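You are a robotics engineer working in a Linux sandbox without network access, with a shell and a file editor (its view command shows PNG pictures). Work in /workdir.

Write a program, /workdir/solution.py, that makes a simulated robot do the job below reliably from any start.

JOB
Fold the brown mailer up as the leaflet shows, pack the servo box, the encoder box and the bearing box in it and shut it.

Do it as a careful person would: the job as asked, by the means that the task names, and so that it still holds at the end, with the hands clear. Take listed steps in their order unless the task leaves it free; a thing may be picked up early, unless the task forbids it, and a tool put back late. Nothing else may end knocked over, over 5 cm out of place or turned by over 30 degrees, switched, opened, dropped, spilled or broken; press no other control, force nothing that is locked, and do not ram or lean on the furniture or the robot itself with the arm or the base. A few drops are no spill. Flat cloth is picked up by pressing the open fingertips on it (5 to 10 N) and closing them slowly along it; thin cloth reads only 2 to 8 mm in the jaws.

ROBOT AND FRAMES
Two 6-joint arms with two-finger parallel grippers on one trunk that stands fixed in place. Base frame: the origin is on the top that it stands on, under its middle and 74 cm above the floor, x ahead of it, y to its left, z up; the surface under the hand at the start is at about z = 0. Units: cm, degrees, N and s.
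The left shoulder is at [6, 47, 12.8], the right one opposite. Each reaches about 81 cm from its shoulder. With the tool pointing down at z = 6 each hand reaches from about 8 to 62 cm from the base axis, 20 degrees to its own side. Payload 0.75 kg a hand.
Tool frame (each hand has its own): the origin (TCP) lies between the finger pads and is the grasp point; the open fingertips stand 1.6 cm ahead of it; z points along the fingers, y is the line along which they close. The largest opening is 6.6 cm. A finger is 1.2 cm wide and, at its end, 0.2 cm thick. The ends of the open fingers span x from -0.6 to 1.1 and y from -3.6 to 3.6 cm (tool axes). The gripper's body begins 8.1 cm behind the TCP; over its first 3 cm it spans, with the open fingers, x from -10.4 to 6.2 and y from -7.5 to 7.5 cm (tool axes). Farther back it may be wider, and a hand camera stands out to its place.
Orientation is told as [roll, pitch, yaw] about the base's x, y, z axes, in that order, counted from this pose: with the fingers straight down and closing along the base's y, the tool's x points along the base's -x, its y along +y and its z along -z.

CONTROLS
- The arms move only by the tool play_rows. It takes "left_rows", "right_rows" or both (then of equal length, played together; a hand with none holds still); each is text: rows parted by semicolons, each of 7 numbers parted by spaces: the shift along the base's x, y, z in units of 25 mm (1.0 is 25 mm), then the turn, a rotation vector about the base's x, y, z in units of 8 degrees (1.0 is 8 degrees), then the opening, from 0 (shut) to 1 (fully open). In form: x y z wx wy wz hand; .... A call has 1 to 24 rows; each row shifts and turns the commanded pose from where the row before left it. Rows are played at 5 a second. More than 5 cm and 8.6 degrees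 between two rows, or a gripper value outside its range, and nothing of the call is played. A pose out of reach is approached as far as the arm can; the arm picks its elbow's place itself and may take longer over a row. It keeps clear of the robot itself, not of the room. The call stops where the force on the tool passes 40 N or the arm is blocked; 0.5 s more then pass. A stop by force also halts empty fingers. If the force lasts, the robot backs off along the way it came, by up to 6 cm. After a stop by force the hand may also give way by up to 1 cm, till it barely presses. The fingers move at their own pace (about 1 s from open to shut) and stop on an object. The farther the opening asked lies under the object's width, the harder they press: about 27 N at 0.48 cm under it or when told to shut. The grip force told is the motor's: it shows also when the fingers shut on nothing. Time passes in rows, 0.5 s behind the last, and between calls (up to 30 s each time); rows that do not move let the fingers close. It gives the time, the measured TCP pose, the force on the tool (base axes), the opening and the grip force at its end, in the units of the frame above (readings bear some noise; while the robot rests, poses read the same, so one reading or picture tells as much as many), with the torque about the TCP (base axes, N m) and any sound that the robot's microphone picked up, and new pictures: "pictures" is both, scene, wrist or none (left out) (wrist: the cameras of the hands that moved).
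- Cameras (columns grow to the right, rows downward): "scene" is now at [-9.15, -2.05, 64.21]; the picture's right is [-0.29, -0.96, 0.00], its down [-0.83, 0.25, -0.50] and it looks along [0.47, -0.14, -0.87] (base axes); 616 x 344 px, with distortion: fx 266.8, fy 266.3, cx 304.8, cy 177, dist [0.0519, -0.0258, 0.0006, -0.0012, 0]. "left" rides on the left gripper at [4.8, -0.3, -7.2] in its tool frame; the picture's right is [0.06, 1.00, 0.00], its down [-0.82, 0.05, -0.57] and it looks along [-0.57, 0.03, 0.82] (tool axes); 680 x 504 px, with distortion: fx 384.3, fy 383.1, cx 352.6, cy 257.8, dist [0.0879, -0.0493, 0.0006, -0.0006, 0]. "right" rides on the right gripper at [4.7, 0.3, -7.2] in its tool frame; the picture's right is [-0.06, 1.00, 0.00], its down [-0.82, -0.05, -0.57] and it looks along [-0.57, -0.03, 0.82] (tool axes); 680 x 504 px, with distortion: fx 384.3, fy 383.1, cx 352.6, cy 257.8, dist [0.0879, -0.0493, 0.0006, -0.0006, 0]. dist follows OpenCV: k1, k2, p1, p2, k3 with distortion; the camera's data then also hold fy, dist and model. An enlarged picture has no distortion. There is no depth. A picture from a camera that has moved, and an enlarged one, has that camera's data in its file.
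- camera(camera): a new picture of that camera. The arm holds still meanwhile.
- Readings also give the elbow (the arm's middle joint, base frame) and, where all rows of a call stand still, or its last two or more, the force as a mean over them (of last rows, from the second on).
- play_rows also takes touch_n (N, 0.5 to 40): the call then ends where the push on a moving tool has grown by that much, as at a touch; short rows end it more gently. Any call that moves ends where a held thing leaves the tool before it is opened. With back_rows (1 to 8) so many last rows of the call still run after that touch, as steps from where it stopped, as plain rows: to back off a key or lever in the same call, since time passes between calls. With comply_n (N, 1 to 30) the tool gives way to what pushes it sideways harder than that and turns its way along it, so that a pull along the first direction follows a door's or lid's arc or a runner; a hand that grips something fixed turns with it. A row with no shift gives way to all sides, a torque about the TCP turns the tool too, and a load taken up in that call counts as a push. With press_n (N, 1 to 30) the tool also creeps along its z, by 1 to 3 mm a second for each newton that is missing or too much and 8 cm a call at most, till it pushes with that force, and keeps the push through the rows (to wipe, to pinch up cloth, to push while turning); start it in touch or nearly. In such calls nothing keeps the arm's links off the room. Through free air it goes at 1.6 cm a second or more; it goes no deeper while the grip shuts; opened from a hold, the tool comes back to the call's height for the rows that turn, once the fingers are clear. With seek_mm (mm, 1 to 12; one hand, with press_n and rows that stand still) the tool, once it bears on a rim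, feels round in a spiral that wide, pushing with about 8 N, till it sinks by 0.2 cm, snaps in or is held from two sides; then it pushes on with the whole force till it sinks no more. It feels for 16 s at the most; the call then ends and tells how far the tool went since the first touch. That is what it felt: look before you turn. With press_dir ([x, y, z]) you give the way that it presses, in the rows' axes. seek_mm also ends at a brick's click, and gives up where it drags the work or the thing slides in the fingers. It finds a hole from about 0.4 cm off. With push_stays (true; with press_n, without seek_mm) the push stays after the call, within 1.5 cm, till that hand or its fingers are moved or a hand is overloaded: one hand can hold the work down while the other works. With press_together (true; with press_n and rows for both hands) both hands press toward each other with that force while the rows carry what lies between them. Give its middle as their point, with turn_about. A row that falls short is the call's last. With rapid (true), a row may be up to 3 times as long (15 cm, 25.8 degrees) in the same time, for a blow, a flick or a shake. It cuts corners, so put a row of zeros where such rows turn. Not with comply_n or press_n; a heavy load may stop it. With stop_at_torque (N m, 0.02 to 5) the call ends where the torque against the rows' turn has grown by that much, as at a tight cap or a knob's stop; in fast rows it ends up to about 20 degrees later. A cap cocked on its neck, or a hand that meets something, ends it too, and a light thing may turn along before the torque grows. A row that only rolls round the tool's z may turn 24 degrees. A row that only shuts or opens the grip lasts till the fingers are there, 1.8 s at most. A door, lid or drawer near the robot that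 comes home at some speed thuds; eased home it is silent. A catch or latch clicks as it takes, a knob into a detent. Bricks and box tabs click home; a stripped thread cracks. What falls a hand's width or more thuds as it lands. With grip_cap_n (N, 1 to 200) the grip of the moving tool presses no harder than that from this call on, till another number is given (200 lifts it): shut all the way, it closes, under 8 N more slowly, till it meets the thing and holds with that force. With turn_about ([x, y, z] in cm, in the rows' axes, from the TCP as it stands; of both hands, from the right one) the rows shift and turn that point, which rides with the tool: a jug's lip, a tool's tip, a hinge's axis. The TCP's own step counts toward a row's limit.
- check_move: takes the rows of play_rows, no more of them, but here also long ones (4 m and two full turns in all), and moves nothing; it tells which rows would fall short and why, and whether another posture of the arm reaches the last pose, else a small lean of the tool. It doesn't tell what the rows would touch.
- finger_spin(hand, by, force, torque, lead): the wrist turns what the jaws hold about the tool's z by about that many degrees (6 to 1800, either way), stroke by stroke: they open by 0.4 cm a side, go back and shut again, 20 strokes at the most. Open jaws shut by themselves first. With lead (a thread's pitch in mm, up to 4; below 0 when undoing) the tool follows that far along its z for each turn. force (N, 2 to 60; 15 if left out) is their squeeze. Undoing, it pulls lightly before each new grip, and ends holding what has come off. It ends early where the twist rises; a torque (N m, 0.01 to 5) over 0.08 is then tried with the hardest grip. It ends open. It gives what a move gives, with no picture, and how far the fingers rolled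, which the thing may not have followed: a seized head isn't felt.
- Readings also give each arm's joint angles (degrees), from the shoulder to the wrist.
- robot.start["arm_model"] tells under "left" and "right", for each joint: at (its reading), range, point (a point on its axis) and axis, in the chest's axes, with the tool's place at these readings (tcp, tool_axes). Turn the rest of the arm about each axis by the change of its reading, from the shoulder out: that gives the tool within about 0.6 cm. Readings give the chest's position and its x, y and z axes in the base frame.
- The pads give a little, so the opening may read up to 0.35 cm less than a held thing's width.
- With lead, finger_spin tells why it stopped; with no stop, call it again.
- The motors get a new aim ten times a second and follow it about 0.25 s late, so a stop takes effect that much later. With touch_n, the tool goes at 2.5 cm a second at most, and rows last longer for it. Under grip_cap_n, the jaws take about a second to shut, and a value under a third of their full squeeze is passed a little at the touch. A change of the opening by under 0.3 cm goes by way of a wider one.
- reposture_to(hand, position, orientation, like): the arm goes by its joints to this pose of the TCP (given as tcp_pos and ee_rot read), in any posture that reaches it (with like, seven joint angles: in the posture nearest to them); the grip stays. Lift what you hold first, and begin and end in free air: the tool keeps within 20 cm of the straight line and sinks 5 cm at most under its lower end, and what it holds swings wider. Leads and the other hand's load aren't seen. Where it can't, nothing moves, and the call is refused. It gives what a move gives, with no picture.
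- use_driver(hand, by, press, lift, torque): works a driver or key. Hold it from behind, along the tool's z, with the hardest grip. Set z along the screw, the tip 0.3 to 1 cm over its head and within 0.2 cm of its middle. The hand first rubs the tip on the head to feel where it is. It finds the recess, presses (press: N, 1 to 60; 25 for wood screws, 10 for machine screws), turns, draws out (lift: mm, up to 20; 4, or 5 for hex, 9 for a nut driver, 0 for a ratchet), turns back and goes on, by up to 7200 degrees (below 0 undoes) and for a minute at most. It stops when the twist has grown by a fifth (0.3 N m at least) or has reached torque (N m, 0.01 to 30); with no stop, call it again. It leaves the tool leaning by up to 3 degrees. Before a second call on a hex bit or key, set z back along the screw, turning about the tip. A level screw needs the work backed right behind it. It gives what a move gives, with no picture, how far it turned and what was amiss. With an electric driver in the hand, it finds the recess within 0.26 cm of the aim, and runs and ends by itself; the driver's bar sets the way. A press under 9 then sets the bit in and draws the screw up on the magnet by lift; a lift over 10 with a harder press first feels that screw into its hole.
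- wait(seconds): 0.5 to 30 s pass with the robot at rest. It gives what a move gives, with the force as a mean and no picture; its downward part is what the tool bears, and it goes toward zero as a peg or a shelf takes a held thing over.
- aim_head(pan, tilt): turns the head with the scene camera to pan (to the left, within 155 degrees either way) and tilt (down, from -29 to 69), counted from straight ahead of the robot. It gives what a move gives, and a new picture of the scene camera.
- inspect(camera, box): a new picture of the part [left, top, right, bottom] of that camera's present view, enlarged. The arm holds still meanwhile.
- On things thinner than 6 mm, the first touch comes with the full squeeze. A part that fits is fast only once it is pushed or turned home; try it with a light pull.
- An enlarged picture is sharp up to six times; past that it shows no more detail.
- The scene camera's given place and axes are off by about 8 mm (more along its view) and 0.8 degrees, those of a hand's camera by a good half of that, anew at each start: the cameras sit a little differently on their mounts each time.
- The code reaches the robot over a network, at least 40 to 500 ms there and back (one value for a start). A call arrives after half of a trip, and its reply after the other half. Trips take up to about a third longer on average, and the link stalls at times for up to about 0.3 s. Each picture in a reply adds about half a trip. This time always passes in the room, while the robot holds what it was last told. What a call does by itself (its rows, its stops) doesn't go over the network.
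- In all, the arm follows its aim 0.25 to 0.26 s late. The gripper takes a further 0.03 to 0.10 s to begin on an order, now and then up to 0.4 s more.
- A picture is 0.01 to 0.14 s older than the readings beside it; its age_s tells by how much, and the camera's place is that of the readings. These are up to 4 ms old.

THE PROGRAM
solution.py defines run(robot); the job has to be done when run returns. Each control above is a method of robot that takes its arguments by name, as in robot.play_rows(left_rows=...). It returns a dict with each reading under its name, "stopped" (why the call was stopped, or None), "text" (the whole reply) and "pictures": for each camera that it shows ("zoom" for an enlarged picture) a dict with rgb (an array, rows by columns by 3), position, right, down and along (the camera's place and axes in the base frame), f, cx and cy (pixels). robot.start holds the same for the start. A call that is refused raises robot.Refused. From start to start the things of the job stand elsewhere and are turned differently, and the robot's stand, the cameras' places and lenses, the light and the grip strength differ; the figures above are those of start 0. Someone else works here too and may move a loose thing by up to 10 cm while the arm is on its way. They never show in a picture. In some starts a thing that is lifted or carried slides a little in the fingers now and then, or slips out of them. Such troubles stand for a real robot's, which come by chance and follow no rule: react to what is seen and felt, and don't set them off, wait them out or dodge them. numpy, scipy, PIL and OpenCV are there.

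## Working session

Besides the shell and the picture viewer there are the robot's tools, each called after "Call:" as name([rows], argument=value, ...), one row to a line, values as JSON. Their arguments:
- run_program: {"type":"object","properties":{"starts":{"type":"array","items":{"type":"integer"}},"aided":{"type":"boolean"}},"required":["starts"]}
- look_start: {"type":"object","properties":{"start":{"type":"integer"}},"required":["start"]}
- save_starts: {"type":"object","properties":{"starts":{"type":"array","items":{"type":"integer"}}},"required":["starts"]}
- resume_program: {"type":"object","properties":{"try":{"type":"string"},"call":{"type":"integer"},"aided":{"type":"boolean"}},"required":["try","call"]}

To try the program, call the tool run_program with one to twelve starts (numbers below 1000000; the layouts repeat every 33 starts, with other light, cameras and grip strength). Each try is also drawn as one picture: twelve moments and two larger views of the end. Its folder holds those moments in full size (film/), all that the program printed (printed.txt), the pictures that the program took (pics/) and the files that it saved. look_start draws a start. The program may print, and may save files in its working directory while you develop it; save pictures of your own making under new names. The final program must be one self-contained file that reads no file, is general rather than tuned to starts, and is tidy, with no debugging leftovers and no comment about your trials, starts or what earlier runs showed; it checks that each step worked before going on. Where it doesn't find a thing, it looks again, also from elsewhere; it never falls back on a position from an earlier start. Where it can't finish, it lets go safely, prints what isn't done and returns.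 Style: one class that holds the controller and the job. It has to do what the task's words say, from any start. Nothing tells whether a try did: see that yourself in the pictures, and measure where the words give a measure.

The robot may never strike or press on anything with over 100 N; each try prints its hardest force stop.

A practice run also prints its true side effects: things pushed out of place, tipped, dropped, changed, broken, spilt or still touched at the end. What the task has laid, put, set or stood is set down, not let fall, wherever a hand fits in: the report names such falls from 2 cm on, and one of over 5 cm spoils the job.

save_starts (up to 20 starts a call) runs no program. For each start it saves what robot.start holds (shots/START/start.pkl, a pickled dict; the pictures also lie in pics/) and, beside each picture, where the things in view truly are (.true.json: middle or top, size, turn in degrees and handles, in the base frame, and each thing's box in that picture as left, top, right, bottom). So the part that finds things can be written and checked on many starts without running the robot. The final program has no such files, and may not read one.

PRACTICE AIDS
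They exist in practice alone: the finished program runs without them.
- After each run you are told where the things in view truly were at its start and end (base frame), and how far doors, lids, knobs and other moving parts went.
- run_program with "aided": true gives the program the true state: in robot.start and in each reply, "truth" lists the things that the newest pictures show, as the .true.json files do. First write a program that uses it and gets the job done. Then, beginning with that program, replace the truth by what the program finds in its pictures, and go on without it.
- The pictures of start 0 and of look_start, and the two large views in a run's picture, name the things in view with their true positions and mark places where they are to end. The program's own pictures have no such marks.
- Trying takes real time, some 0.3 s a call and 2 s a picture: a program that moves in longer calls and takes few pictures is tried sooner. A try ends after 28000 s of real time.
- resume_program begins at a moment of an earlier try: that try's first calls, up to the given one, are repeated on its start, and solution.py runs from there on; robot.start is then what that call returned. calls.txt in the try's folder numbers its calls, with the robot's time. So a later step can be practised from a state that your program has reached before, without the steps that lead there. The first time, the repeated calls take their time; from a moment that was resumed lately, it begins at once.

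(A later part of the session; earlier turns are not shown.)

Call:
run_program(starts=[1])

```text
start 1: the program ran to its end; ended at 6 s after 7 calls; force stops 0; side effects: none; picture: runs/003_start1/film.png
truly, at the start (base frame, cm): brown mailer middle [19.6, -4.1, 0.2], turned 90.0 degrees; servo box middle [28.1, -50.8, 0.9], turned 49.0 degrees; brown mailer inside top [19.2, -4.2, 0.3], turned 90.0 degrees; encoder box middle [31.8, 18.3, 0.8], turned 112.0 degrees; bearing box middle [1.8, 20.1, 0.8], turned 39.0 degrees; brown mailer right front ear middle [29.6, 9.4, 0.2], turned to -0.0 degrees (shut 90.0, open 0.0); brown mailer right outer wall middle [19.4, 10.4, 0.2], turned to -0.0 degrees (shut 90.0, open 0.0); brown mailer front wall middle [29.8, -4.1, 0.2], turned to 0.0 degrees (shut 90.0, open 0.0); brown mailer right wall top middle [19.4, 14.3, 0.2], turned to 0.0 degrees (shut 90.0, open 0.0); brown mailer left front ear middle [29.8, -17.6, 0.2], turned to -0.0 degrees (shut 90.0, open 0.0); brown mailer right inner wall middle [19.4, 18.3, 0.2], turned to 0.0 degrees (shut 90.0, open 0.0); brown mailer left inner wall middle [19.7, -26.6, 0.2], turned to 0.0 degrees (shut 90.0, open 0.0); brown mailer left wall top middle [19.7, -22.6, 0.2], turned to 0.0 degrees (shut 90.0, open 0.0); brown mailer left outer wall middle [19.7, -18.6, 0.2], turned to 0.0 degrees (shut 90.0, open 0.0); brown mailer right back ear middle [9.3, 9.3, 0.2], turned to 0.0 degrees (shut 90.0, open 0.0); brown mailer back wall middle [9.2, -4.2, 0.2], turned to -0.0 degrees (shut 90.0, open 0.0)
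truly, at the end (base frame, cm): brown mailer middle [19.6, -4.1, 0.2], turned 90.0 degrees; servo box middle [28.1, -50.8, 0.9], turned 49.0 degrees; brown mailer inside top [19.2, -4.2, 0.3], turned 90.0 degrees; encoder box middle [31.8, 18.3, 0.8], turned 112.0 degrees; bearing box middle [1.8, 20.1, 0.8], turned 39.0 degrees; brown mailer right front ear middle [29.6, 9.4, 0.2], turned to -0.0 degrees (shut 90.0, open 0.0); brown mailer right outer wall middle [19.4, 10.4, 0.2], turned to -0.0 degrees (shut 90.0, open 0.0); brown mailer front wall middle [29.8, -4.1, 0.2], turned to 0.0 degrees (shut 90.0, open 0.0); brown mailer right wall top middle [19.4, 14.3, 0.2], turned to 0.0 degrees (shut 90.0, open 0.0); brown mailer left front ear middle [29.8, -17.6, 0.2], turned to -0.0 degrees (shut 90.0, open 0.0); brown mailer right inner wall middle [19.4, 18.3, 0.2], turned to 0.0 degrees (shut 90.0, open 0.0); brown mailer left inner wall middle [19.7, -26.6, 0.2], turned to 0.0 degrees (shut 90.0, open 0.0); brown mailer left wall top middle [19.7, -22.6, 0.2], turned to 0.0 degrees (shut 90.0, open 0.0); brown mailer left outer wall middle [19.7, -18.6, 0.2], turned to 0.0 degrees (shut 90.0, open 0.0); brown mailer right back ear middle [9.3, 9.3, 0.2], turned to 0.0 degrees (shut 90.0, open 0.0); brown mailer back wall middle [9.2, -4.2, 0.2], turned to -0.0 degrees (shut 90.0, open 0.0)
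truly, parts that move: brown mailer right front ear turns from 90 (shut) to 0 (open) degrees: -0 at the start, -0 to -0 on the way, -0 at the end; brown mailer right outer wall turns from 90 (shut) to 0 (open) degrees: -0 at the start, -0 to -0 on the way, -0 at the end; brown mailer front wall turns from 90 (shut) to 0 (open) degrees: 0 at the start, 0 to 0 on the way, 0 at the end; brown mailer right wall top turns from 90 (shut) to 0 (open) degrees: 0 at the start, 0 to 0 on the way, 0 at the end; brown mailer left front ear turns from 90 (shut) to 0 (open) degrees: -0 at the start, -0 to -0 on the way, -0 at the end; brown mailer right inner wall turns from 90 (shut) to 0 (open) degrees: 0 at the start, 0 to 0 on the way, 0 at the end; brown mailer left inner wall turns from 90 (shut) to 0 (open) degrees: 0 at the start, 0 to 0 on the way, 0 at the end; brown mailer left wall top turns from 90 (shut) to 0 (open) degrees: 0 at the start, 0 to 0 on the way, 0 at the end
```

```bash
cd /workdir; ls runs/003_start1/pics; python3 -c "
import cv2
for i in (2,3,4,6,7): print(cv2.imread(f'runs/003_start1/pics/00{i}_zoom.png').shape)"
```

```text
000_left.json
000_left.png
000_right.json
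000_right.png
000_scene.json
000_scene.png
001_scene.json
001_scene.png
002_zoom.json
002_zoom.png
003_zoom.json
003_zoom.png
004_zoom.json
004_zoom.png
005_scene.json
005_scene.png
006_zoom.json
006_zoom.png
007_zoom.json
007_zoom.png
(346, 616, 3)
(346, 616, 3)
(346, 616, 3)
(346, 616, 3)
(346, 616, 3)
```

View /workdir/runs/003_start1/pics/004_zoom.png

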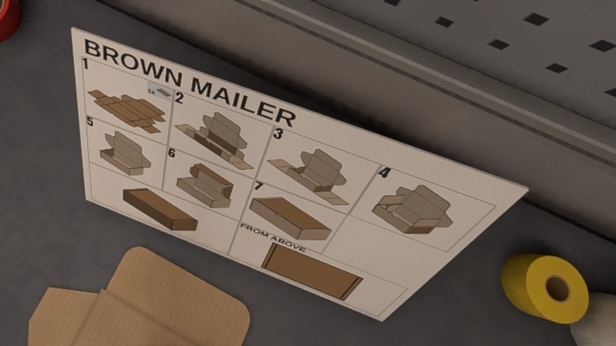

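```bash
cd /workdir; cat > solution.py <<'EOF'
import numpy as np, cv2, pickle
def run(robot):
    r = robot.aim_head(pan=-155, tilt=69)
    out=[]
    for x in range(200,470,70):
        for y in range(145,320,40):
            if y < 145+(x-200)*0.25-30 or y>250+(x-200)*0.5: continue
            r = robot.inspect(camera='scene', box=[x,y,x+90,min(y+50,344)])
            out.append(r['pictures']['zoom'])
    r = robot.inspect(camera='scene', box=[210,145,490,344])
    out.append(r['pictures']['zoom'])
    pickle.dump(out,open('zooms.pkl','wb'))
    r = robot.aim_head(pan=0, tilt=69)
EOF
```

```text
(no output)
```

Call:
run_program(starts=[1], aided=true)

```text
start 1: the program ran to its end; ended at 8 s after 18 calls; force stops 0; side effects: none; picture: runs/004_start1/film.png
truly, at the start (base frame, cm): brown mailer middle [19.6, -4.1, 0.2], turned 90.0 degrees; servo box middle [28.1, -50.8, 0.9], turned 49.0 degrees; brown mailer inside top [19.2, -4.2, 0.3], turned 90.0 degrees; encoder box middle [31.8, 18.3, 0.8], turned 112.0 degrees; bearing box middle [1.8, 20.1, 0.8], turned 39.0 degrees; brown mailer right front ear middle [29.6, 9.4, 0.2], turned to -0.0 degrees (shut 90.0, open 0.0); brown mailer right outer wall middle [19.4, 10.4, 0.2], turned to -0.0 degrees (shut 90.0, open 0.0); brown mailer front wall middle [29.8, -4.1, 0.2], turned to 0.0 degrees (shut 90.0, open 0.0); brown mailer right wall top middle [19.4, 14.3, 0.2], turned to 0.0 degrees (shut 90.0, open 0.0); brown mailer left front ear middle [29.8, -17.6, 0.2], turned to -0.0 degrees (shut 90.0, open 0.0); brown mailer right inner wall middle [19.4, 18.3, 0.2], turned to 0.0 degrees (shut 90.0, open 0.0); brown mailer left inner wall middle [19.7, -26.6, 0.2],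 turned to 0.0 degrees (shut 90.0, open 0.0); brown mailer left wall top middle [19.7, -22.6, 0.2], turned to 0.0 degrees (shut 90.0, open 0.0); brown mailer left outer wall middle [19.7, -18.6, 0.2], turned to 0.0 degrees (shut 90.0, open 0.0); brown mailer right back ear middle [9.3, 9.3, 0.2], turned to 0.0 degrees (shut 90.0, open 0.0); brown mailer back wall middle [9.2, -4.2, 0.2], turned to -0.0 degrees (shut 90.0, open 0.0)
truly, at the end (base frame, cm): brown mailer middle [19.6, -4.1, 0.2], turned 90.0 degrees; servo box middle [28.1, -50.8, 0.9], turned 49.0 degrees; brown mailer inside top [19.2, -4.2, 0.3], turned 90.0 degrees; encoder box middle [31.8, 18.3, 0.8], turned 112.0 degrees; bearing box middle [1.8, 20.1, 0.8], turned 39.0 degrees; brown mailer right front ear middle [29.6, 9.4, 0.2], turned to -0.0 degrees (shut 90.0, open 0.0); brown mailer right outer wall middle [19.4, 10.4, 0.2], turned to -0.0 degrees (shut 90.0, open 0.0); brown mailer front wall middle [29.8, -4.1, 0.2], turned to 0.0 degrees (shut 90.0, open 0.0); brown mailer right wall top middle [19.4, 14.3, 0.2], turned to 0.0 degrees (shut 90.0, open 0.0); brown mailer left front ear middle [29.8, -17.6, 0.2], turned to -0.0 degrees (shut 90.0, open 0.0); brown mailer right inner wall middle [19.4, 18.3, 0.2], turned to 0.0 degrees (shut 90.0, open 0.0); brown mailer left inner wall middle [19.7, -26.6, 0.2], turned to 0.0 degrees (shut 90.0, open 0.0); brown mailer left wall top middle [19.7, -22.6, 0.2], turned to 0.0 degrees (shut 90.0, open 0.0); brown mailer left outer wall middle [19.7, -18.6, 0.2], turned to 0.0 degrees (shut 90.0, open 0.0); brown mailer right back ear middle [9.3, 9.3, 0.2], turned to 0.0 degrees (shut 90.0, open 0.0); brown mailer back wall middle [9.2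, -4.2, 0.2], turned to -0.0 degrees (shut 90.0, open 0.0)
truly, parts that move: brown mailer right front ear turns from 90 (shut) to 0 (open) degrees: -0 at the start, -0 to -0 on the way, -0 at the end; brown mailer right outer wall turns from 90 (shut) to 0 (open) degrees: -0 at the start, -0 to -0 on the way, -0 at the end; brown mailer front wall turns from 90 (shut) to 0 (open) degrees: 0 at the start, 0 to 0 on the way, 0 at the end; brown mailer right wall top turns from 90 (shut) to 0 (open) degrees: 0 at the start, 0 to 0 on the way, 0 at the end; brown mailer left front ear turns from 90 (shut) to 0 (open) degrees: -0 at the start, -0 to -0 on the way, -0 at the end; brown mailer right inner wall turns from 90 (shut) to 0 (open) degrees: 0 at the start, 0 to 0 on the way, 0 at the end; brown mailer left inner wall turns from 90 (shut) to 0 (open) degrees: 0 at the start, 0 to 0 on the way, 0 at the end; brown mailer left wall top turns from 90 (shut) to 0 (open) degrees: 0 at the start, 0 to 0 on the way, 0 at the end
```

```bash
cd /workdir; ls runs/004_start1; cat > tools/leaf.py <<'EOF'
import pickle, numpy as np, cv2
Z=pickle.load(open('runs/004_start1/zooms.pkl','rb'))
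def K(p): 
    R=np.array([p['right'],p['down'],p['along']]); return np.array([[p['f'],0,p['cx']],[0,p['f'],p['cy']],[0,0,1]])@R
ov=Z[-1]
src=np.float32([[72,27],[528,187],[383,321],[88,199]])
W,H=1900,1400
Hh=cv2.getPerspectiveTransform(np.float32([[0,0],[W,0],[W,H],[0,H]]),src)
acc=np.zeros((H,W,3));w=np.zeros((H,W))
for p in Z:
    M=K(p)@np.linalg.inv(K(ov))@Hh
    im=cv2.warpPerspective(p['rgb'].astype(np.float32),M,(W,H),flags=cv2.INTER_CUBIC|cv2.WARP_INVERSE_MAP)
    m=np.zeros(p['rgb'].shape[:2],np.float32);m[3:-3,3:-3]=1 if p is not ov else 1e-3
    m=cv2.warpPerspective(m,M,(W,H),flags=cv2.WARP_INVERSE_MAP)
    acc+=im*m[...,None];w+=m
im=acc/np.maximum(w,1e-9)[...,None]
im=np.clip(im*255/np.percentile(im.reshape(-1,3),90,axis=0)*0.95,0,255)
cv2.imwrite('view/leaflet.png',im[:,:,::-1].astype(np.uint8))
EOF
python3 tools/leaf.py
```

```text
calls.txt
film
film.png
pics
printed.txt
solution.py
zooms.pkl
```

View /workdir/view/leaflet.png

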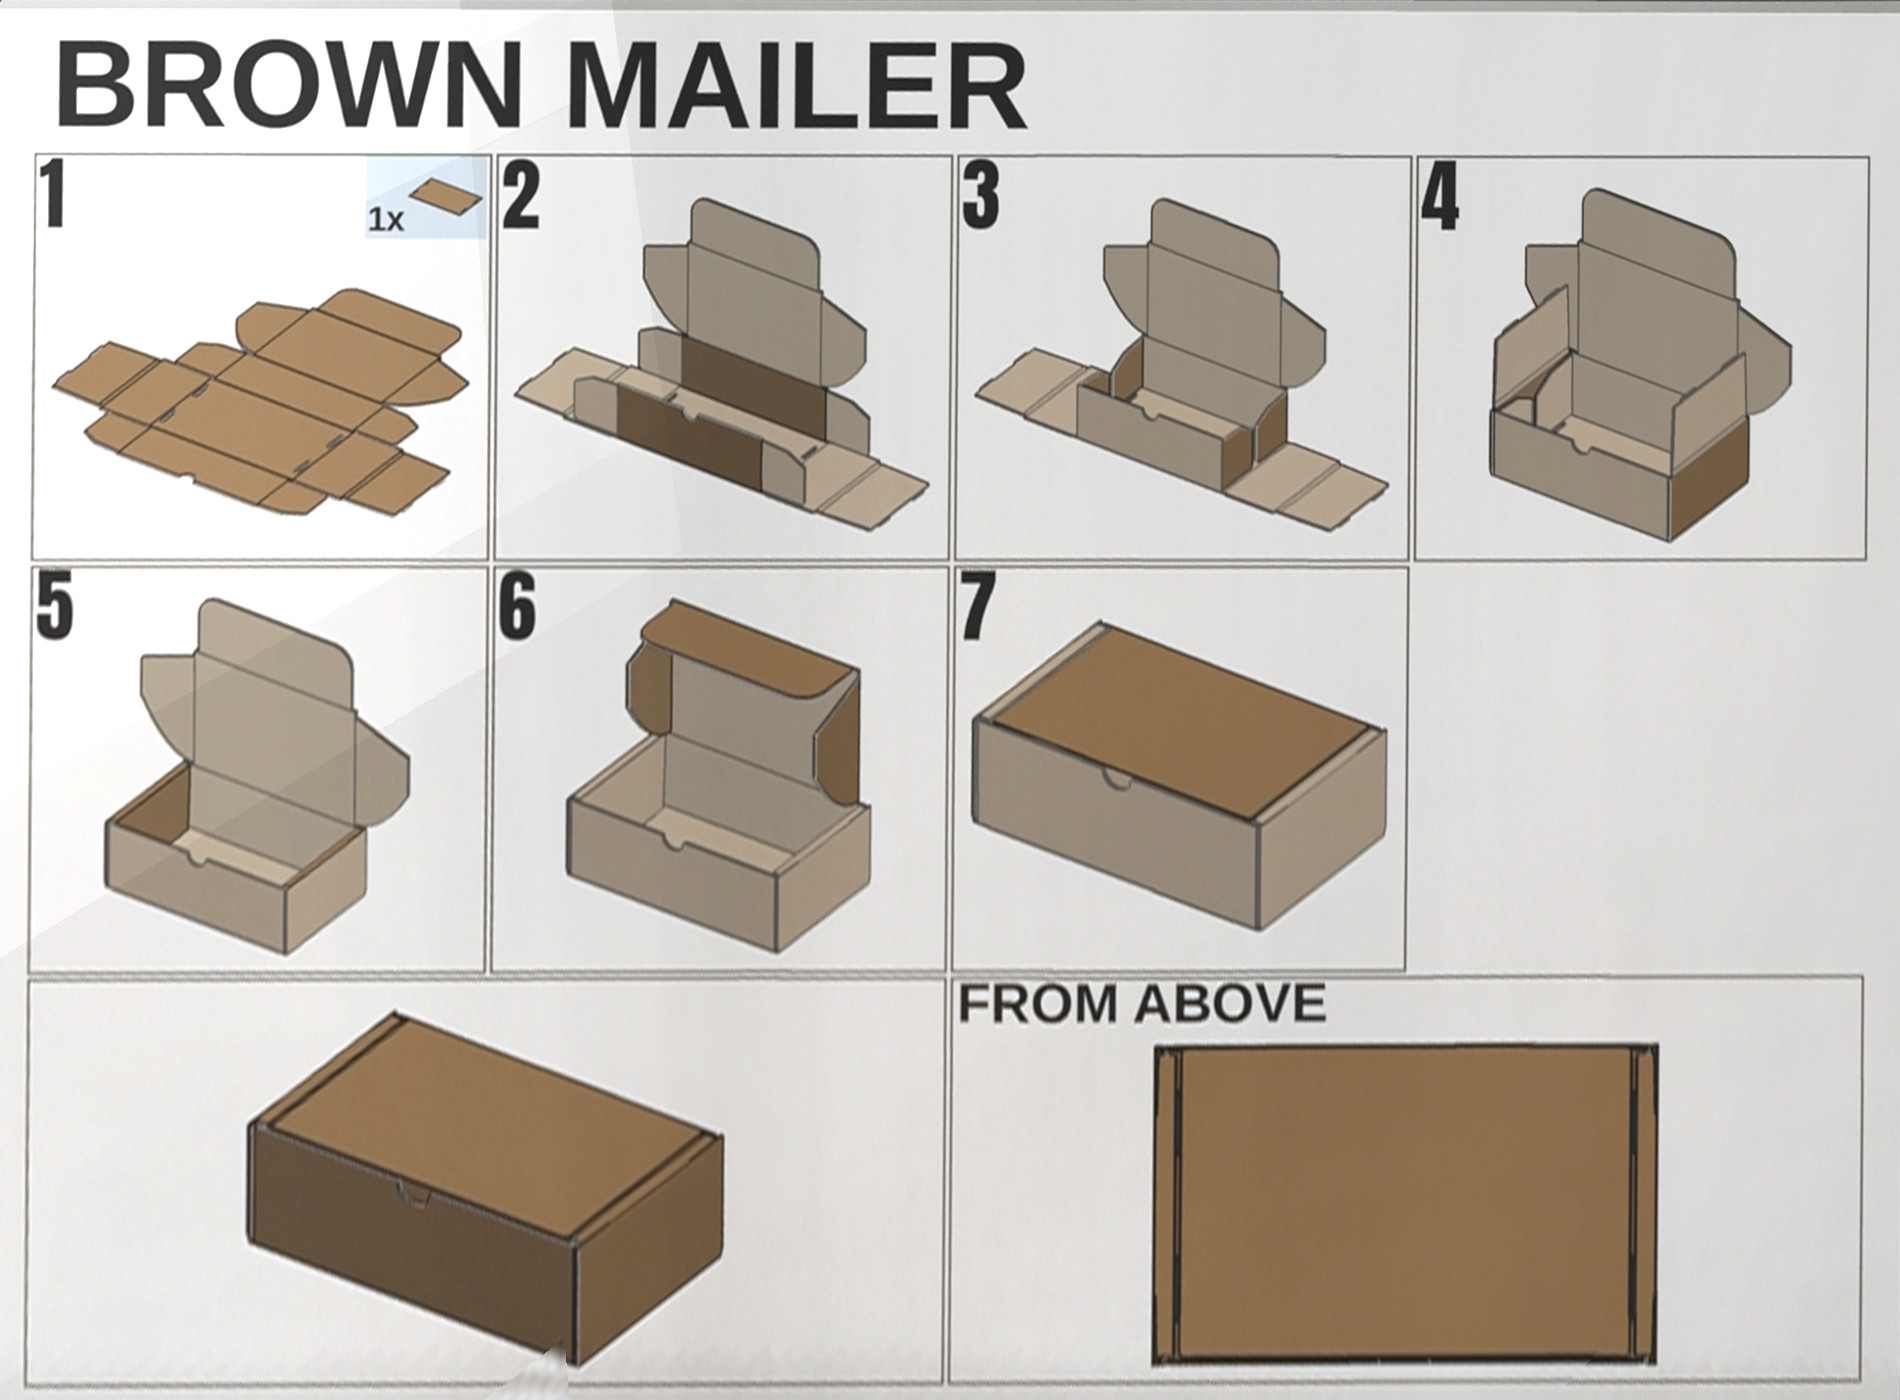

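Call:
save_starts(starts=[33,34])

```text
shots/33: start.pkl, pics/000_scene.true.json, pics/000_right.true.json, pics/000_left.true.json
shots/34: start.pkl, pics/000_scene.true.json, pics/000_right.true.json, pics/000_left.true.json
```

```bash
cd /workdir
cat > tools/geo.py <<'EOF'
import json,glob,numpy as np,collections
acc=collections.defaultdict(lambda:collections.defaultdict(list))
for i in list(range(20))+[33,34]:
    T={}
    for f in glob.glob(f'shots/{i}/pics/*.true.json'):
        for t in json.load(open(f))['things']: T[t['name']]=t
    m=T['brown mailer']
    # precise yaw from opposite parts
    a=T.get('brown mailer right outer wall');b=T.get('brown mailer left outer wall')
    if not(a and b): continue
    for k in ('inner wall','wall top'):
        if 'brown mailer right '+k in T and 'brown mailer left '+k in T: a=T['brown mailer right '+k];b=T['brown mailer left '+k];break
    Y=np.array(a['centre'][:2])-b['centre'][:2];Y/=np.linalg.norm(Y);X=np.array([Y[1],-Y[0]])
    o=(np.array(a['centre'][:2])+b['centre'][:2])/2
    R=np.array([X,Y])
    for n,t in T.items():
        if 'mailer' not in n: continue
        for k in('centre','pivot','top'):
            if k in t: acc[n][k].append([*(R@(np.array(t[k][:2])-o)),t[k][2]])
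        if 'handles' in t: acc[n]['h'].append([*(R@(np.array(t['handles'][0][:2])-o)),0])
        if 'axis' in t: acc[n]['axis'].append([*(R@(np.array(t['axis'][:2]))),0]); acc[n]['so'].append(t['shut_open'])
    if i>30: print(i,m)
for n in sorted(acc):
    print(n[13:].ljust(18),*[f"{k}={np.round(np.mean(v,0),2).tolist()}" for k,v in acc[n].items()],len(list(acc[n].values())[0]))
EOF
python3 tools/geo.py
```

```text
33 {'name': 'brown mailer', 'centre': [16.5, -6.5, 0.2], 'size': [21.6, 13.3, 0.3], 'yaw': 65.0, 'tilt': 0, 'foot_top_z': [0.0, 0.3]}
34 {'name': 'brown mailer', 'centre': [19.6, -4.1, 0.2], 'size': [21.6, 13.3, 0.3], 'yaw': 90.0, 'tilt': 0, 'foot_top_z': [0.0, 0.3]}
                   centre=[0.01, 0.01, 0.2] 22
back wall          centre=[-10.32, -0.01, 0.2] pivot=[-6.65, 0.0, 0.2] axis=[-0.0, 1.0, 0.0] so=[90.0, 0.0] 15
front wall         centre=[10.27, 0.0, 0.2] pivot=[6.65, 0.01, 0.2] axis=[0.0, -1.0, 0.0] so=[90.0, 0.0] 22
inside             top=[-0.39, -0.01, 0.3] 22
left back ear      centre=[-10.16, -13.51, 0.2] pivot=[-10.37, -10.49, 0.2] h=[-9.76, -15.95, 0.0] axis=[-1.0, -0.0, 0.0] so=[90.0, 0.0] 14
left front ear     centre=[10.17, -13.5, 0.2] pivot=[10.38, -10.48, 0.2] h=[9.77, -15.95, 0.0] axis=[-1.0, -0.0, 0.0] so=[90.0, 0.0] 22
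left inner wall    centre=[-0.0, -22.43, 0.2] pivot=[0.02, -18.81, 0.2] h=[0.03, -25.24, 0.0] axis=[-1.0, -0.0, 0.0] so=[90.0, 0.0] 20
left lid wing      centre=[-20.51, -12.39, 0.2] pivot=[-20.31, -9.64, 0.2] h=[-21.89, -15.22, 0.0] axis=[-1.0, 0.0, 0.0] so=[90.0, 0.0] 1
left outer wall    centre=[0.02, -14.5, 0.2] pivot=[-0.0, -10.82, 0.2] axis=[-1.0, -0.0, 0.0] so=[90.0, 0.0] 22
left wall top      centre=[0.0, -18.48, 0.2] pivot=[0.01, -18.15, 0.2] axis=[-1.0, -0.0, 0.0] so=[90.0, 0.0] 22
right back ear     centre=[-10.18, 13.5, 0.2] pivot=[-10.38, 10.5, 0.2] h=[-9.78, 15.94, 0.0] axis=[1.0, 0.0, 0.0] so=[90.0, 0.0] 16
right front ear    centre=[10.16, 13.51, 0.2] pivot=[10.37, 10.49, 0.2] h=[9.76, 15.95, 0.0] axis=[1.0, 0.0, 0.0] so=[90.0, 0.0] 22
right inner wall   centre=[-0.0, 22.43, 0.2] pivot=[-0.0, 18.81, 0.2] h=[-0.01, 25.24, 0.0] axis=[1.0, 0.0, 0.0] so=[90.0, 0.0] 21
right lid wing     centre=[-20.57, 12.43, 0.2] pivot=[-20.29, 9.69, 0.2] h=[-21.92, 15.33, 0.0] axis=[1.0, 0.0, 0.0] so=[90.0, 0.0] 1
right outer wall   centre=[-0.01, 14.51, 0.2] pivot=[0.01, 10.83, 0.2] axis=[1.0, 0.0, 0.0] so=[90.0, 0.0] 22
right wall top     centre=[-0.0, 18.47, 0.2] pivot=[-0.02, 18.14, 0.2] axis=[1.0, 0.0, 0.0] so=[90.0, 0.0] 22
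```

```bash
cd /workdir; mkdir -p dev; cat > dev/base.py <<'EOF'
import numpy as np, cv2, pickle, os, json
from scipy.spatial.transform import Rotation as Rot
np.set_printoptions(precision=2, suppress=True, linewidth=200)
R0 = np.diag([-1., 1., -1.])
def rpy(r, p, y): return Rot.from_euler('xyz', [r, p, y], degrees=True).as_matrix() @ R0
def to_rpy(R): return Rot.from_matrix(R @ R0).as_euler('xyz', degrees=True)
def unit(v): v = np.asarray(v, float); return v / np.linalg.norm(v)
def frame(z, y):
    z = unit(z); y = np.asarray(y, float); y = unit(y - z * (y @ z)); return np.column_stack([np.cross(y, z), y, z])
class Dev:
    def __init__(s, robot):
        s.robot = robot; s.r = robot.start; s.log = []
        s.p = {h: np.array(s.r[h + '_tcp_pos'], float) for h in ('left', 'right')}
        s.R = {h: rpy(*s.r[h + '_ee_rot']) for h in ('left', 'right')}
        s.g = {h: min(1, max(0, s.r[h + '_opening'] / 6.6)) for h in ('left', 'right')}
    def rec(s, r, tag=''):
        if 'left_tcp_pos' in r: s.r = r
        s.log.append(dict(r, tag=tag, cmd={h: (s.p[h].copy(), s.R[h].copy(), s.g[h]) for h in s.p})); return r
    def call(s, name, tag='', **k): return s.rec(getattr(s.robot, name)(**k), tag)
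    def save(s): pickle.dump(s.log, open('log.pkl', 'wb'))
    def play(s, paths, tag='', **k):
        n = max(len(v) for v in paths.values()); r = None
        for a in range(0, n, 24):
            args = {}
            for h, path in paths.items():
                rows = []
                for i in range(a, min(n, a + 24)):
                    p, R, g = path[min(i, len(path) - 1)]
                    d = (p - s.p[h]) / 2.5; w = Rot.from_matrix(R @ s.R[h].T).as_rotvec(degrees=True) / 8
                    rows.append(' '.join(f'{x:.4f}' for x in [*d, *w, g])); s.p[h], s.R[h], s.g[h] = np.array(p, float), R, g
                args[h + '_rows'] = ';'.join(rows)
            kk = dict(k)
            if a + 24 < n: kk.pop('pictures', None)
            r = s.call('play_rows', tag, **args, **kk)
            if r['stopped']:
                print('STOP', tag, r['stopped']); break
        return r
    def line(s, a, b, step=2.0, turn=7., n=None):
        w = Rot.from_matrix(b[1] @ a[1].T).as_rotvec()
        if n is None: n = int(max(1, np.ceil(np.linalg.norm(b[0] - a[0]) / step), np.ceil(np.degrees(np.linalg.norm(w)) / turn)))
        return [(a[0] + (b[0] - a[0]) * t, Rot.from_rotvec(w * t).as_matrix() @ a[1], b[2]) for t in np.arange(1, n + 1) / n]
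    def path(s, h, pts, step=2.0):
        cur = (s.p[h], s.R[h], s.g[h]); out = []
        for q in pts:
            q = tuple(q) + (None,) * (3 - len(q))
            nx = (cur[0] if q[0] is None else np.array(q[0], float), cur[1] if q[1] is None else q[1], cur[2] if q[2] is None else q[2])
            out += s.line(cur, nx, step); cur = nx
        return out
    def go(s, h, p=None, R=None, g=None, step=2.0, tag='', **k):
        return s.play({h: s.path(h, [(p, R, g)], step)}, tag, **k)
    def meas(s, h): return np.array(s.r[h + '_tcp_pos'], float), rpy(*s.r[h + '_ee_rot'])
    def show(s, h, tag=''):
        p, R = s.meas(h)
        print(tag, h, 'cmd', s.p[h], 'err', p - s.p[h], 'rot', Rot.from_matrix(R @ s.R[h].T).as_rotvec(degrees=True).round(1), 'F', np.array(s.r[h + '_force']), 'op', s.r[h + '_opening'], 't', s.r['time_s'])
    def zoom_at(s, P, half=50, cam='scene', tag=''):
        c = s.cam
        d = np.asarray(P, float) - c['position']; x = d @ c['right'] / (d @ c['along']); y = d @ c['down'] / (d @ c['along'])
        u, v = c['cx'] + c['f'] * x, c['cy'] + c['f'] * y
        hw, hh = half, half * 344 / 616
        u = min(max(u, hw), 616 - hw); v = min(max(v, hh), 344 - hh)
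        return s.call('inspect', tag, camera=cam, box=[int(u - hw), int(v - hh), int(u + hw), int(v + hh)])
    def head(s, pan, tilt):
        r = s.call('aim_head', pan=pan, tilt=tilt); s.cam = r['pictures']['scene']; return r
EOF
cat > dev/e1.py <<'EOF'
def run(robot):
    d = Dev(robot)
    print(os.getcwd(), os.path.exists('/workdir/dev/base.py'))
    d.head(-15, 69)
    for P in ([37,-7,0],[27,-11,0],[14,-17,0],[3,-21,0],[20,7,0],[33,-27,0],[10,-3,0],[18,-28,0]):
        d.zoom_at(P, 80, tag='blank')
    d.head(0, 50)
    for i,(p,R,g) in enumerate([([25,18,22], rpy(0,0,0),1), ([25,15,25], rpy(-90,0,0),1), ([25,15,25], rpy(-90,0,0)@Rot.from_euler('z',90,degrees=True).as_matrix(),1), ([25,15,25], rpy(-90,0,0),0)]):
        r=d.go('left', p, R, g); d.show('left')
        d.call('wait',seconds=1.0); d.show('left')
        d.zoom_at(np.array(p)-R[:,2]*5, 110, tag='grip')
    print(r['text'])
    d.call('camera',camera='left')
    d.save()
EOF
cat dev/base.py dev/e1.py > solution.py
```

```text
(no output)
```

Call:
run_program(starts=[3], aided=true)

```text
start 3: the program ran to its end; ended at 22 s after 23 calls; force stops 0; side effects: none; picture: runs/006_start3/film.png
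truly, at the start (base frame, cm): brown mailer middle [26.9, -11.2, 0.2], turned 112.0 degrees; servo box middle [20.1, -45.0, 0.9], turned -133.0 degrees; brown mailer inside top [26.5, -11.3, 0.3], turned 112.0 degrees; encoder box middle [22.8, 25.1, 0.8], turned -129.0 degrees; bearing box middle [10.3, 32.3, 0.8], turned -127.0 degrees; brown mailer right front ear middle [31.3, 5.1, 0.2], turned to -0.0 degrees (shut 90.0, open 0.0); brown mailer left outer wall middle [32.2, -24.6, 0.2], turned to 0.0 degrees (shut 90.0, open 0.0); brown mailer right outer wall middle [21.5, 2.3, 0.2], turned to -0.0 degrees (shut 90.0, open 0.0); brown mailer left front ear middle [41.3, -20.0, 0.2], turned to -0.0 degrees (shut 90.0, open 0.0); brown mailer left wall top middle [33.7, -28.4, 0.2], turned to 0.0 degrees (shut 90.0, open 0.0); brown mailer right wall top middle [20.0, 6.0, 0.2], turned to 0.0 degrees (shut 90.0, open 0.0); brown mailer front wall middle [36.4, -7.4, 0.2], turned to 0.0 degrees (shut 90.0, open 0.0); brown mailer right inner wall middle [18.6, 9.7, 0.2], turned to 0.0 degrees (shut 90.0, open 0.0); brown mailer left inner wall middle [35.1, -32.0, 0.2], turned to 0.0 degrees (shut 90.0, open 0.0); brown mailer left back ear middle [22.4, -27.5, 0.2], turned to 0.0 degrees (shut 90.0, open 0.0); brown mailer back wall middle [17.3, -15.0, 0.2], turned to -0.0 degrees (shut 90.0, open 0.0)
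truly, at the end (base frame, cm): brown mailer middle [26.9, -11.2, 0.2], turned 112.0 degrees; servo box middle [20.1, -45.0, 0.9], turned -133.0 degrees; brown mailer inside top [26.5, -11.3, 0.3], turned 112.0 degrees; encoder box middle [22.8, 25.1, 0.8], turned -129.0 degrees; bearing box middle [10.3, 32.3, 0.8], turned -127.0 degrees; brown mailer left outer wall middle [32.2, -24.6, 0.2], turned to 0.0 degrees (shut 90.0, open 0.0); brown mailer left front ear middle [41.3, -20.0, 0.2], turned to -0.0 degrees (shut 90.0, open 0.0); brown mailer left wall top middle [33.7, -28.4, 0.2], turned to 0.0 degrees (shut 90.0, open 0.0); brown mailer right inner wall middle [18.6, 9.7, 0.2], turned to 0.0 degrees (shut 90.0, open 0.0); brown mailer left inner wall middle [35.1, -32.0, 0.2], turned to 0.0 degrees (shut 90.0, open 0.0); brown mailer right wall top middle [20.0, 6.0, 0.2], turned to 0.0 degrees (shut 90.0, open 0.0); brown mailer right front ear middle [31.3, 5.1, 0.2], turned to -0.0 degrees (shut 90.0, open 0.0); brown mailer right outer wall middle [21.5, 2.3, 0.2], turned to -0.0 degrees (shut 90.0, open 0.0); brown mailer left back ear middle [22.4, -27.5, 0.2], turned to 0.0 degrees (shut 90.0, open 0.0); brown mailer front wall middle [36.4, -7.4, 0.2], turned to 0.0 degrees (shut 90.0, open 0.0); brown mailer back wall middle [17.3, -15.0, 0.2], turned to -0.0 degrees (shut 90.0, open 0.0)
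truly, parts that move: brown mailer right front ear turns from 90 (shut) to 0 (open) degrees: -0 at the start, -0 to -0 on the way, -0 at the end; brown mailer left outer wall turns from 90 (shut) to 0 (open) degrees: 0 at the start, 0 to 0 on the way, 0 at the end; brown mailer right outer wall turns from 90 (shut) to 0 (open) degrees: -0 at the start, -0 to -0 on the way, -0 at the end; brown mailer left front ear turns from 90 (shut) to 0 (open) degrees: -0 at the start, -0 to -0 on the way, -0 at the end; brown mailer left wall top turns from 90 (shut) to 0 (open) degrees: 0 at the start, 0 to 0 on the way, 0 at the end; brown mailer right wall top turns from 90 (shut) to 0 (open) degrees: 0 at the start, 0 to 0 on the way, 0 at the end; brown mailer front wall turns from 90 (shut) to 0 (open) degrees: 0 at the start, 0 to 0 on the way, 0 at the end; brown mailer right inner wall turns from 90 (shut) to 0 (open) degrees: 0 at the start, 0 to 0 on the way, 0 at the end
/workdir/runs/006_start3 True
 left cmd [25. 18. 22.] err [ 0.23 -0.18 -0.02] rot [0.4 0.3 0.1] F [  9.5 -12.4   5.5] op 6.59 t 5.6
 left cmd [25. 18. 22.] err [ 0.15 -0.13 -0.05] rot [ 0.4  0.3 -0. ] F [  8.  -13.2   4.7] op 6.59 t 7.2
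 left cmd [25. 15. 25.] err [-0.11  0.    0.88] rot [-0.4 -0.   0.6] F [ 0.3 -1.2  7.5] op 6.59 t 10.6
 left cmd [25. 15. 25.] err [-0.02  0.02  0.86] rot [-0.8 -0.   0.9] F [ 0.8 -0.9  6.3] op 6.59 t 12.2
 left cmd [25. 15. 25.] err [-0.3   0.13  0.48] rot [-0.2  1.1 -1. ] F [-9.1  4.3 -2.5] op 6.59 t 15.6
 left cmd [25. 15. 25.] err [-0.27  0.11  0.52] rot [-0.2  0.9 -1. ] F [-7.8  5.2 -2.1] op 6.59 t 17.1
 left cmd [25. 15. 25.] err [ 0.19 -0.04  0.41] rot [-0.4  0.4  0.8] F [10.  -3.9 -0.7] op 0.0 t 20.4
 left cmd [25. 15. 25.] err [ 0.17 -0.03  0.38] rot [-0.3  0.5  0.8] F [ 9.2 -3.9 -1.6] op 0.0 t 22.0
time_s: 20.4
left_tcp_pos: [25.19, 14.96, 25.41]
left_ee_rot: [-90.4, 0.4, 0.8]
left_force: [10.0, -3.9, -0.7]
left_torque: [-0.31, 0.0, -0.21]
left_opening: 0.0
left_grip_force: 18.0
left_joint angles: [32.5, -14.0, 0.0, 141.1, 111.9, 64.3, -41.9]
left_elbow: [4.88, 47.64, 43.14]
right_tcp_pos: [35.53, -22.1, 23.94]
right_ee_rot: [-0.3, 0.4, 0.1]
right_force: [1.6, 0.5, 0.8]
right_torque: [-0.08, 0.06, -0.01]
right_opening: 6.61
right_grip_force: 0.0
right_joint angles: [40.1, 5.6, 0.0, 80.9, 0.1, 94.0, 40.0]
right_elbow: [12.69, -41.42, 41.96]
left joints allow a turn about the tool's z of: [130.0, -210.0]
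chest position: [0.0, -0.01, 12.81]
chest axes: [[1.0, 0.0, 0.0], [0.0, 1.0, 0.0], [0.0, 0.0, 1.0]]
head pan, tilt: [-0.1, 50.0]
```

```bash
cd /workdir; cat > tools/vis.py <<'EOF'
import pickle, numpy as np, cv2, glob, sys, json
sys.path.insert(0,'/workdir/dev')
from base import *
def last(k=-1): return sorted(glob.glob('/workdir/runs/*'))[k]
def load(run=None):
    if run is None: run=last()
    elif not run.startswith('/'): run=glob.glob(f'/workdir/runs/{run}*')[0]
    return pickle.load(open(run+'/log.pkl','rb'))
def project(c,P):
    P=np.asarray(P,float); d=P-np.array(c['position']); z=d@np.array(c['along']); x=d@np.array(c['right'])/z; y=d@np.array(c['down'])/z
    if c.get('dist') is not None:
        k1,k2,p1,p2,k3=c['dist']; r2=x*x+y*y; s=1+k1*r2+k2*r2*r2+k3*r2**3
        x,y=x*s+2*p1*x*y+p2*(r2+2*x*x), y*s+p1*(r2+2*y*y)+2*p2*x*y
    return np.stack([c['cx']+c['f']*x,c['cy']+c.get('fy',c['f'])*y],-1)
def grid(ims,cols,name,scale=1.0,labels=None,gamma=1.0):
    h=max(i.shape[0] for i in ims);w=max(i.shape[1] for i in ims)
    rows=(len(ims)+cols-1)//cols
    G=np.zeros((rows*h,cols*w,3),np.uint8)
    for k,i in enumerate(ims):
        i=np.ascontiguousarray((255*(i/255.)**gamma).astype(np.uint8))
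        if labels: cv2.putText(i,str(labels[k]),(4,int(14/scale)),0,0.5/scale,(255,255,0),max(1,int(round(1/scale))))
        G[k//cols*h:k//cols*h+i.shape[0],k%cols*w:k%cols*w+i.shape[1]]=i
    if scale!=1: G=cv2.resize(G,None,fx=scale,fy=scale,interpolation=cv2.INTER_AREA)
    cv2.imwrite('/workdir/view/'+name+'.png',G[:,:,::-1])
EOF
cat > /tmp/a.py <<'EOF'
import sys; sys.path.insert(0,'/workdir/tools')
from vis import *
L=load()
Z=[l['pictures']['zoom'] for l in L if l['tag']=='blank']
o=np.array([26.87,-11.18]); a=np.radians(22); X=np.array([np.cos(a),np.sin(a)]);Y=np.array([-X[1],X[0]])
S=22
xs=np.arange(17,-37,-1/S); ys=np.arange(29,-29,-1/S)
xx,yy=np.meshgrid(xs,ys,indexing='ij')
P=np.concatenate([o+xx[...,None]*X+yy[...,None]*Y,np.full(xx.shape+(1,),0.3)],-1)
acc=np.zeros(P.shape);w=np.zeros(xx.shape)
for c in Z:
    uv=project(c,P).astype(np.float32)
    im=cv2.remap(c['rgb'].astype(np.float32),uv[...,0],uv[...,1],cv2.INTER_LINEAR)
    m=((uv[...,0]>2)&(uv[...,0]<613)&(uv[...,1]>2)&(uv[...,1]<343))
    acc+=im*m[...,None];w+=m
im=(acc/np.maximum(w,1)[...,None]).astype(np.uint8)
pickle.dump(im,open('/workdir/view/blank.pkl','wb'))
for x in range(-35,17,5):
    r=int((17-x)*S); cv2.line(im,(0,r),(15,r),(255,255,0)); cv2.putText(im,str(x),(16,r+4),0,0.45,(255,255,0))
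for y in range(-25,29,5):
    r=int((29-y)*S); cv2.line(im,(r,0),(r,15),(255,255,0)); cv2.putText(im,str(y),(r-8,28),0,0.45,(255,255,0))
grid([im],1,'a')
grid([l['pictures']['zoom']['rgb'] for l in L if l['tag']=='grip'],2,'b',gamma=0.55)
EOF
python3 /tmp/a.py
```

```text
(no output)
```

View /workdir/view/a.png

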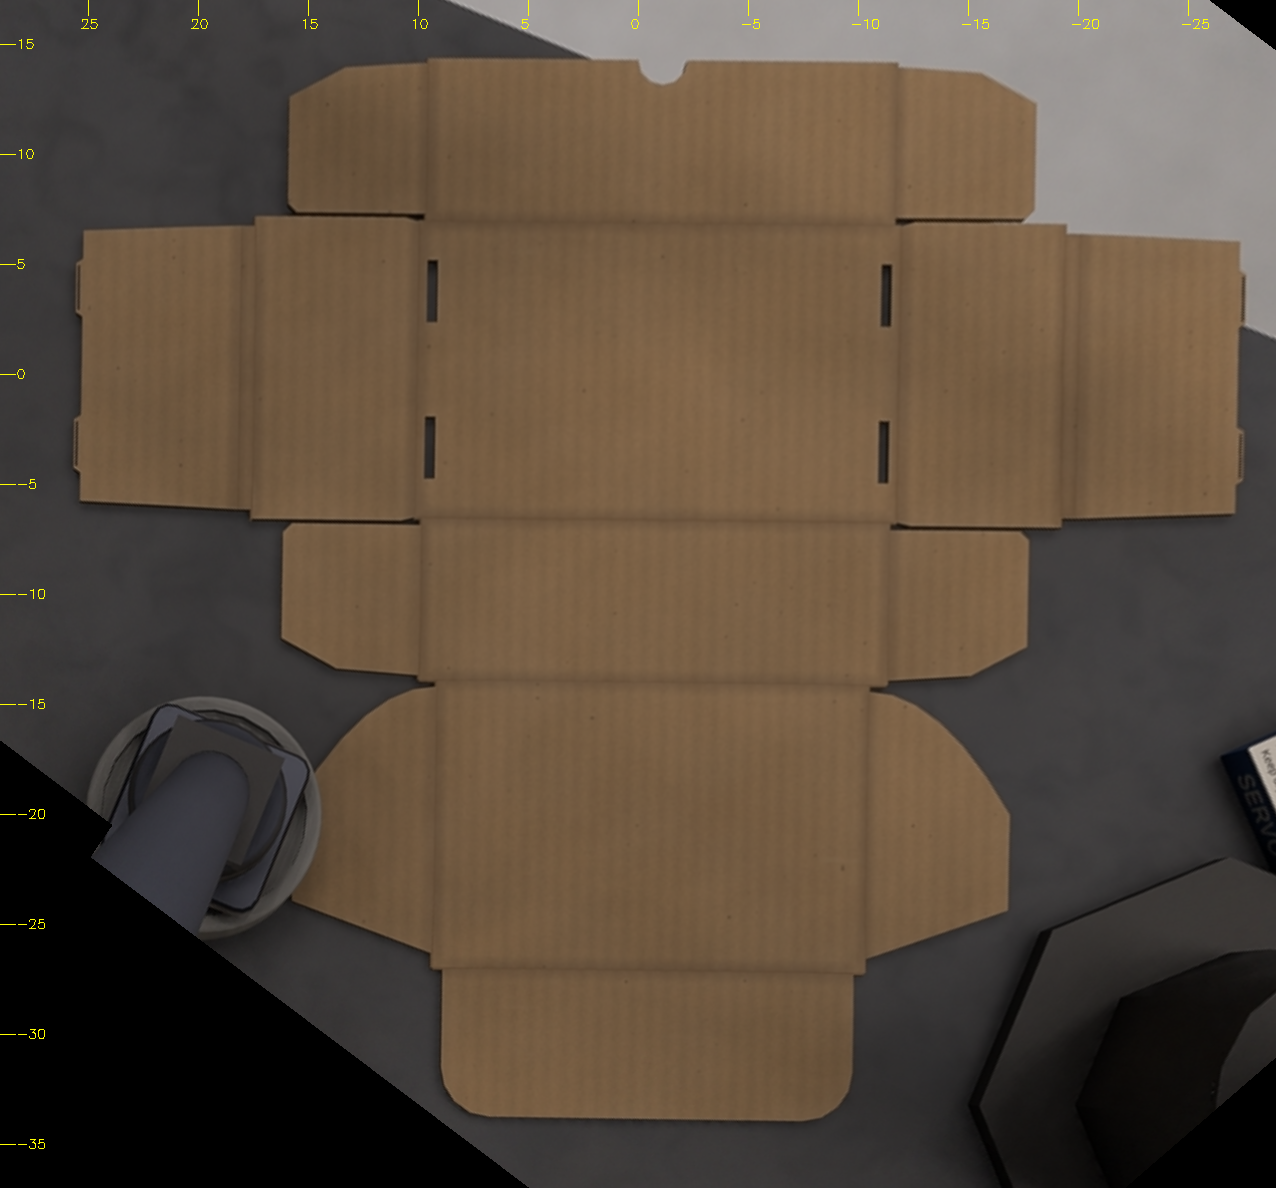

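View /workdir/view/b.png

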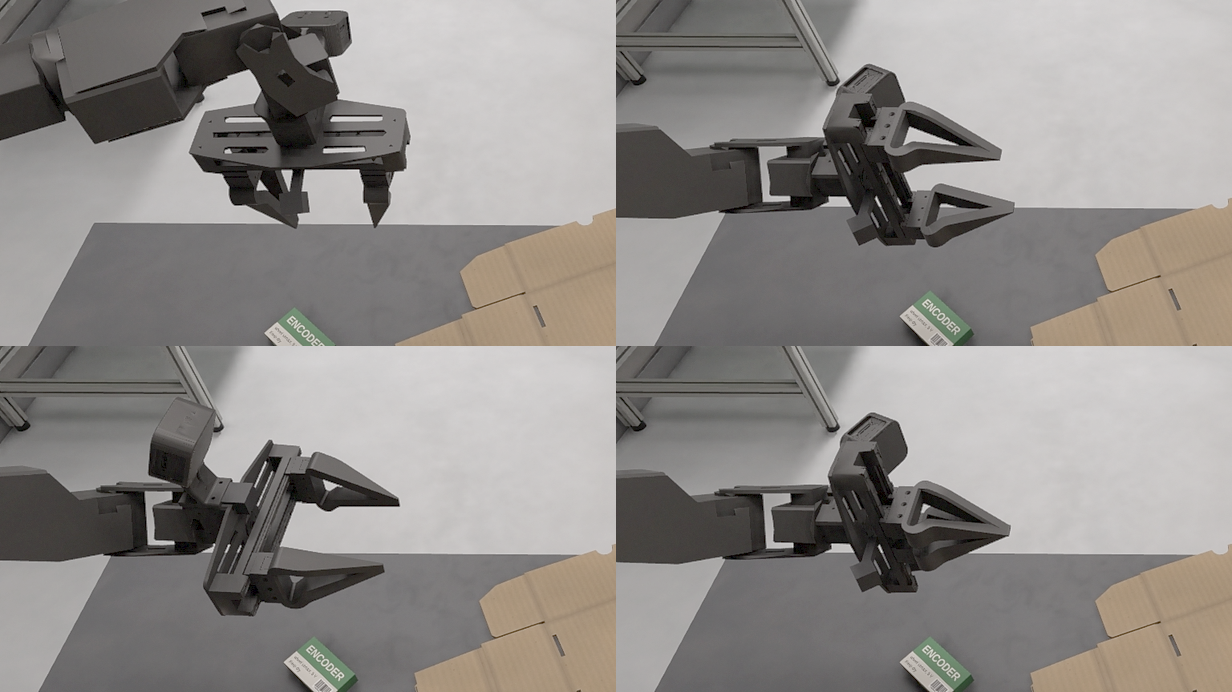

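```bash
cd /workdir; cat >> dev/base.py <<'EOF'
def angles(r):
    return {t['name'][13:].replace('right ','R').replace('left ','L').replace(' wall','').replace(' ',''): round(t['now']) for t in r.get('truth', []) if 'now' in t}
def mailer(r):
    for t in r.get('truth', []):
        if t['name'] == 'brown mailer': return t['centre'], t['yaw'], t['tilt']
EOF
cat > dev/e2.py <<'EOF'
def run(robot):
    d = Dev(robot)
    d.head(0, 69)
    def look(tag, P=(19.5,14,3), half=70):
        r=d.zoom_at(P, half, tag=tag)
        print('   ',tag, {k:v for k,v in angles(r).items() if v}, mailer(r))
    d.go('right',[19.5,-2,8],rpy(20,0,0),0)
    for z in (4,3,2.5,2,1.5,1.0):
        d.go('right',[19.5,-2,z],step=0.5); d.show('right')
    a=np.radians(40)
    R=frame([0,-np.cos(a),-np.sin(a)],[0,np.sin(a),-np.cos(a)])
    print(to_rpy(R))
    off=R@np.array([0,3.4,1.6])
    d.go('left',np.array([19.5,24,6])-off,R,1)
    for z in (2,1,0.5,0,-0.5,-1):
        d.go('left',np.array([19.5,24,z])-off,step=0.5); d.show('left',z)
    look('touch')
    for y in (23,22,21,20,19,18):
        d.go('left',np.array([19.5,y,-0.5])-off,step=0.3); d.show('left',y); look(f'y{y}')
    for z in (0.5,1.5,3):
        d.go('left',np.array([19.5,18,z])-off,step=0.3); d.show('left',z); look(f'z{z}')
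    d.call('camera',camera='left',tag='w')
    d.save()
EOF
cat dev/base.py dev/e2.py > solution.py
```

```text
(no output)
```

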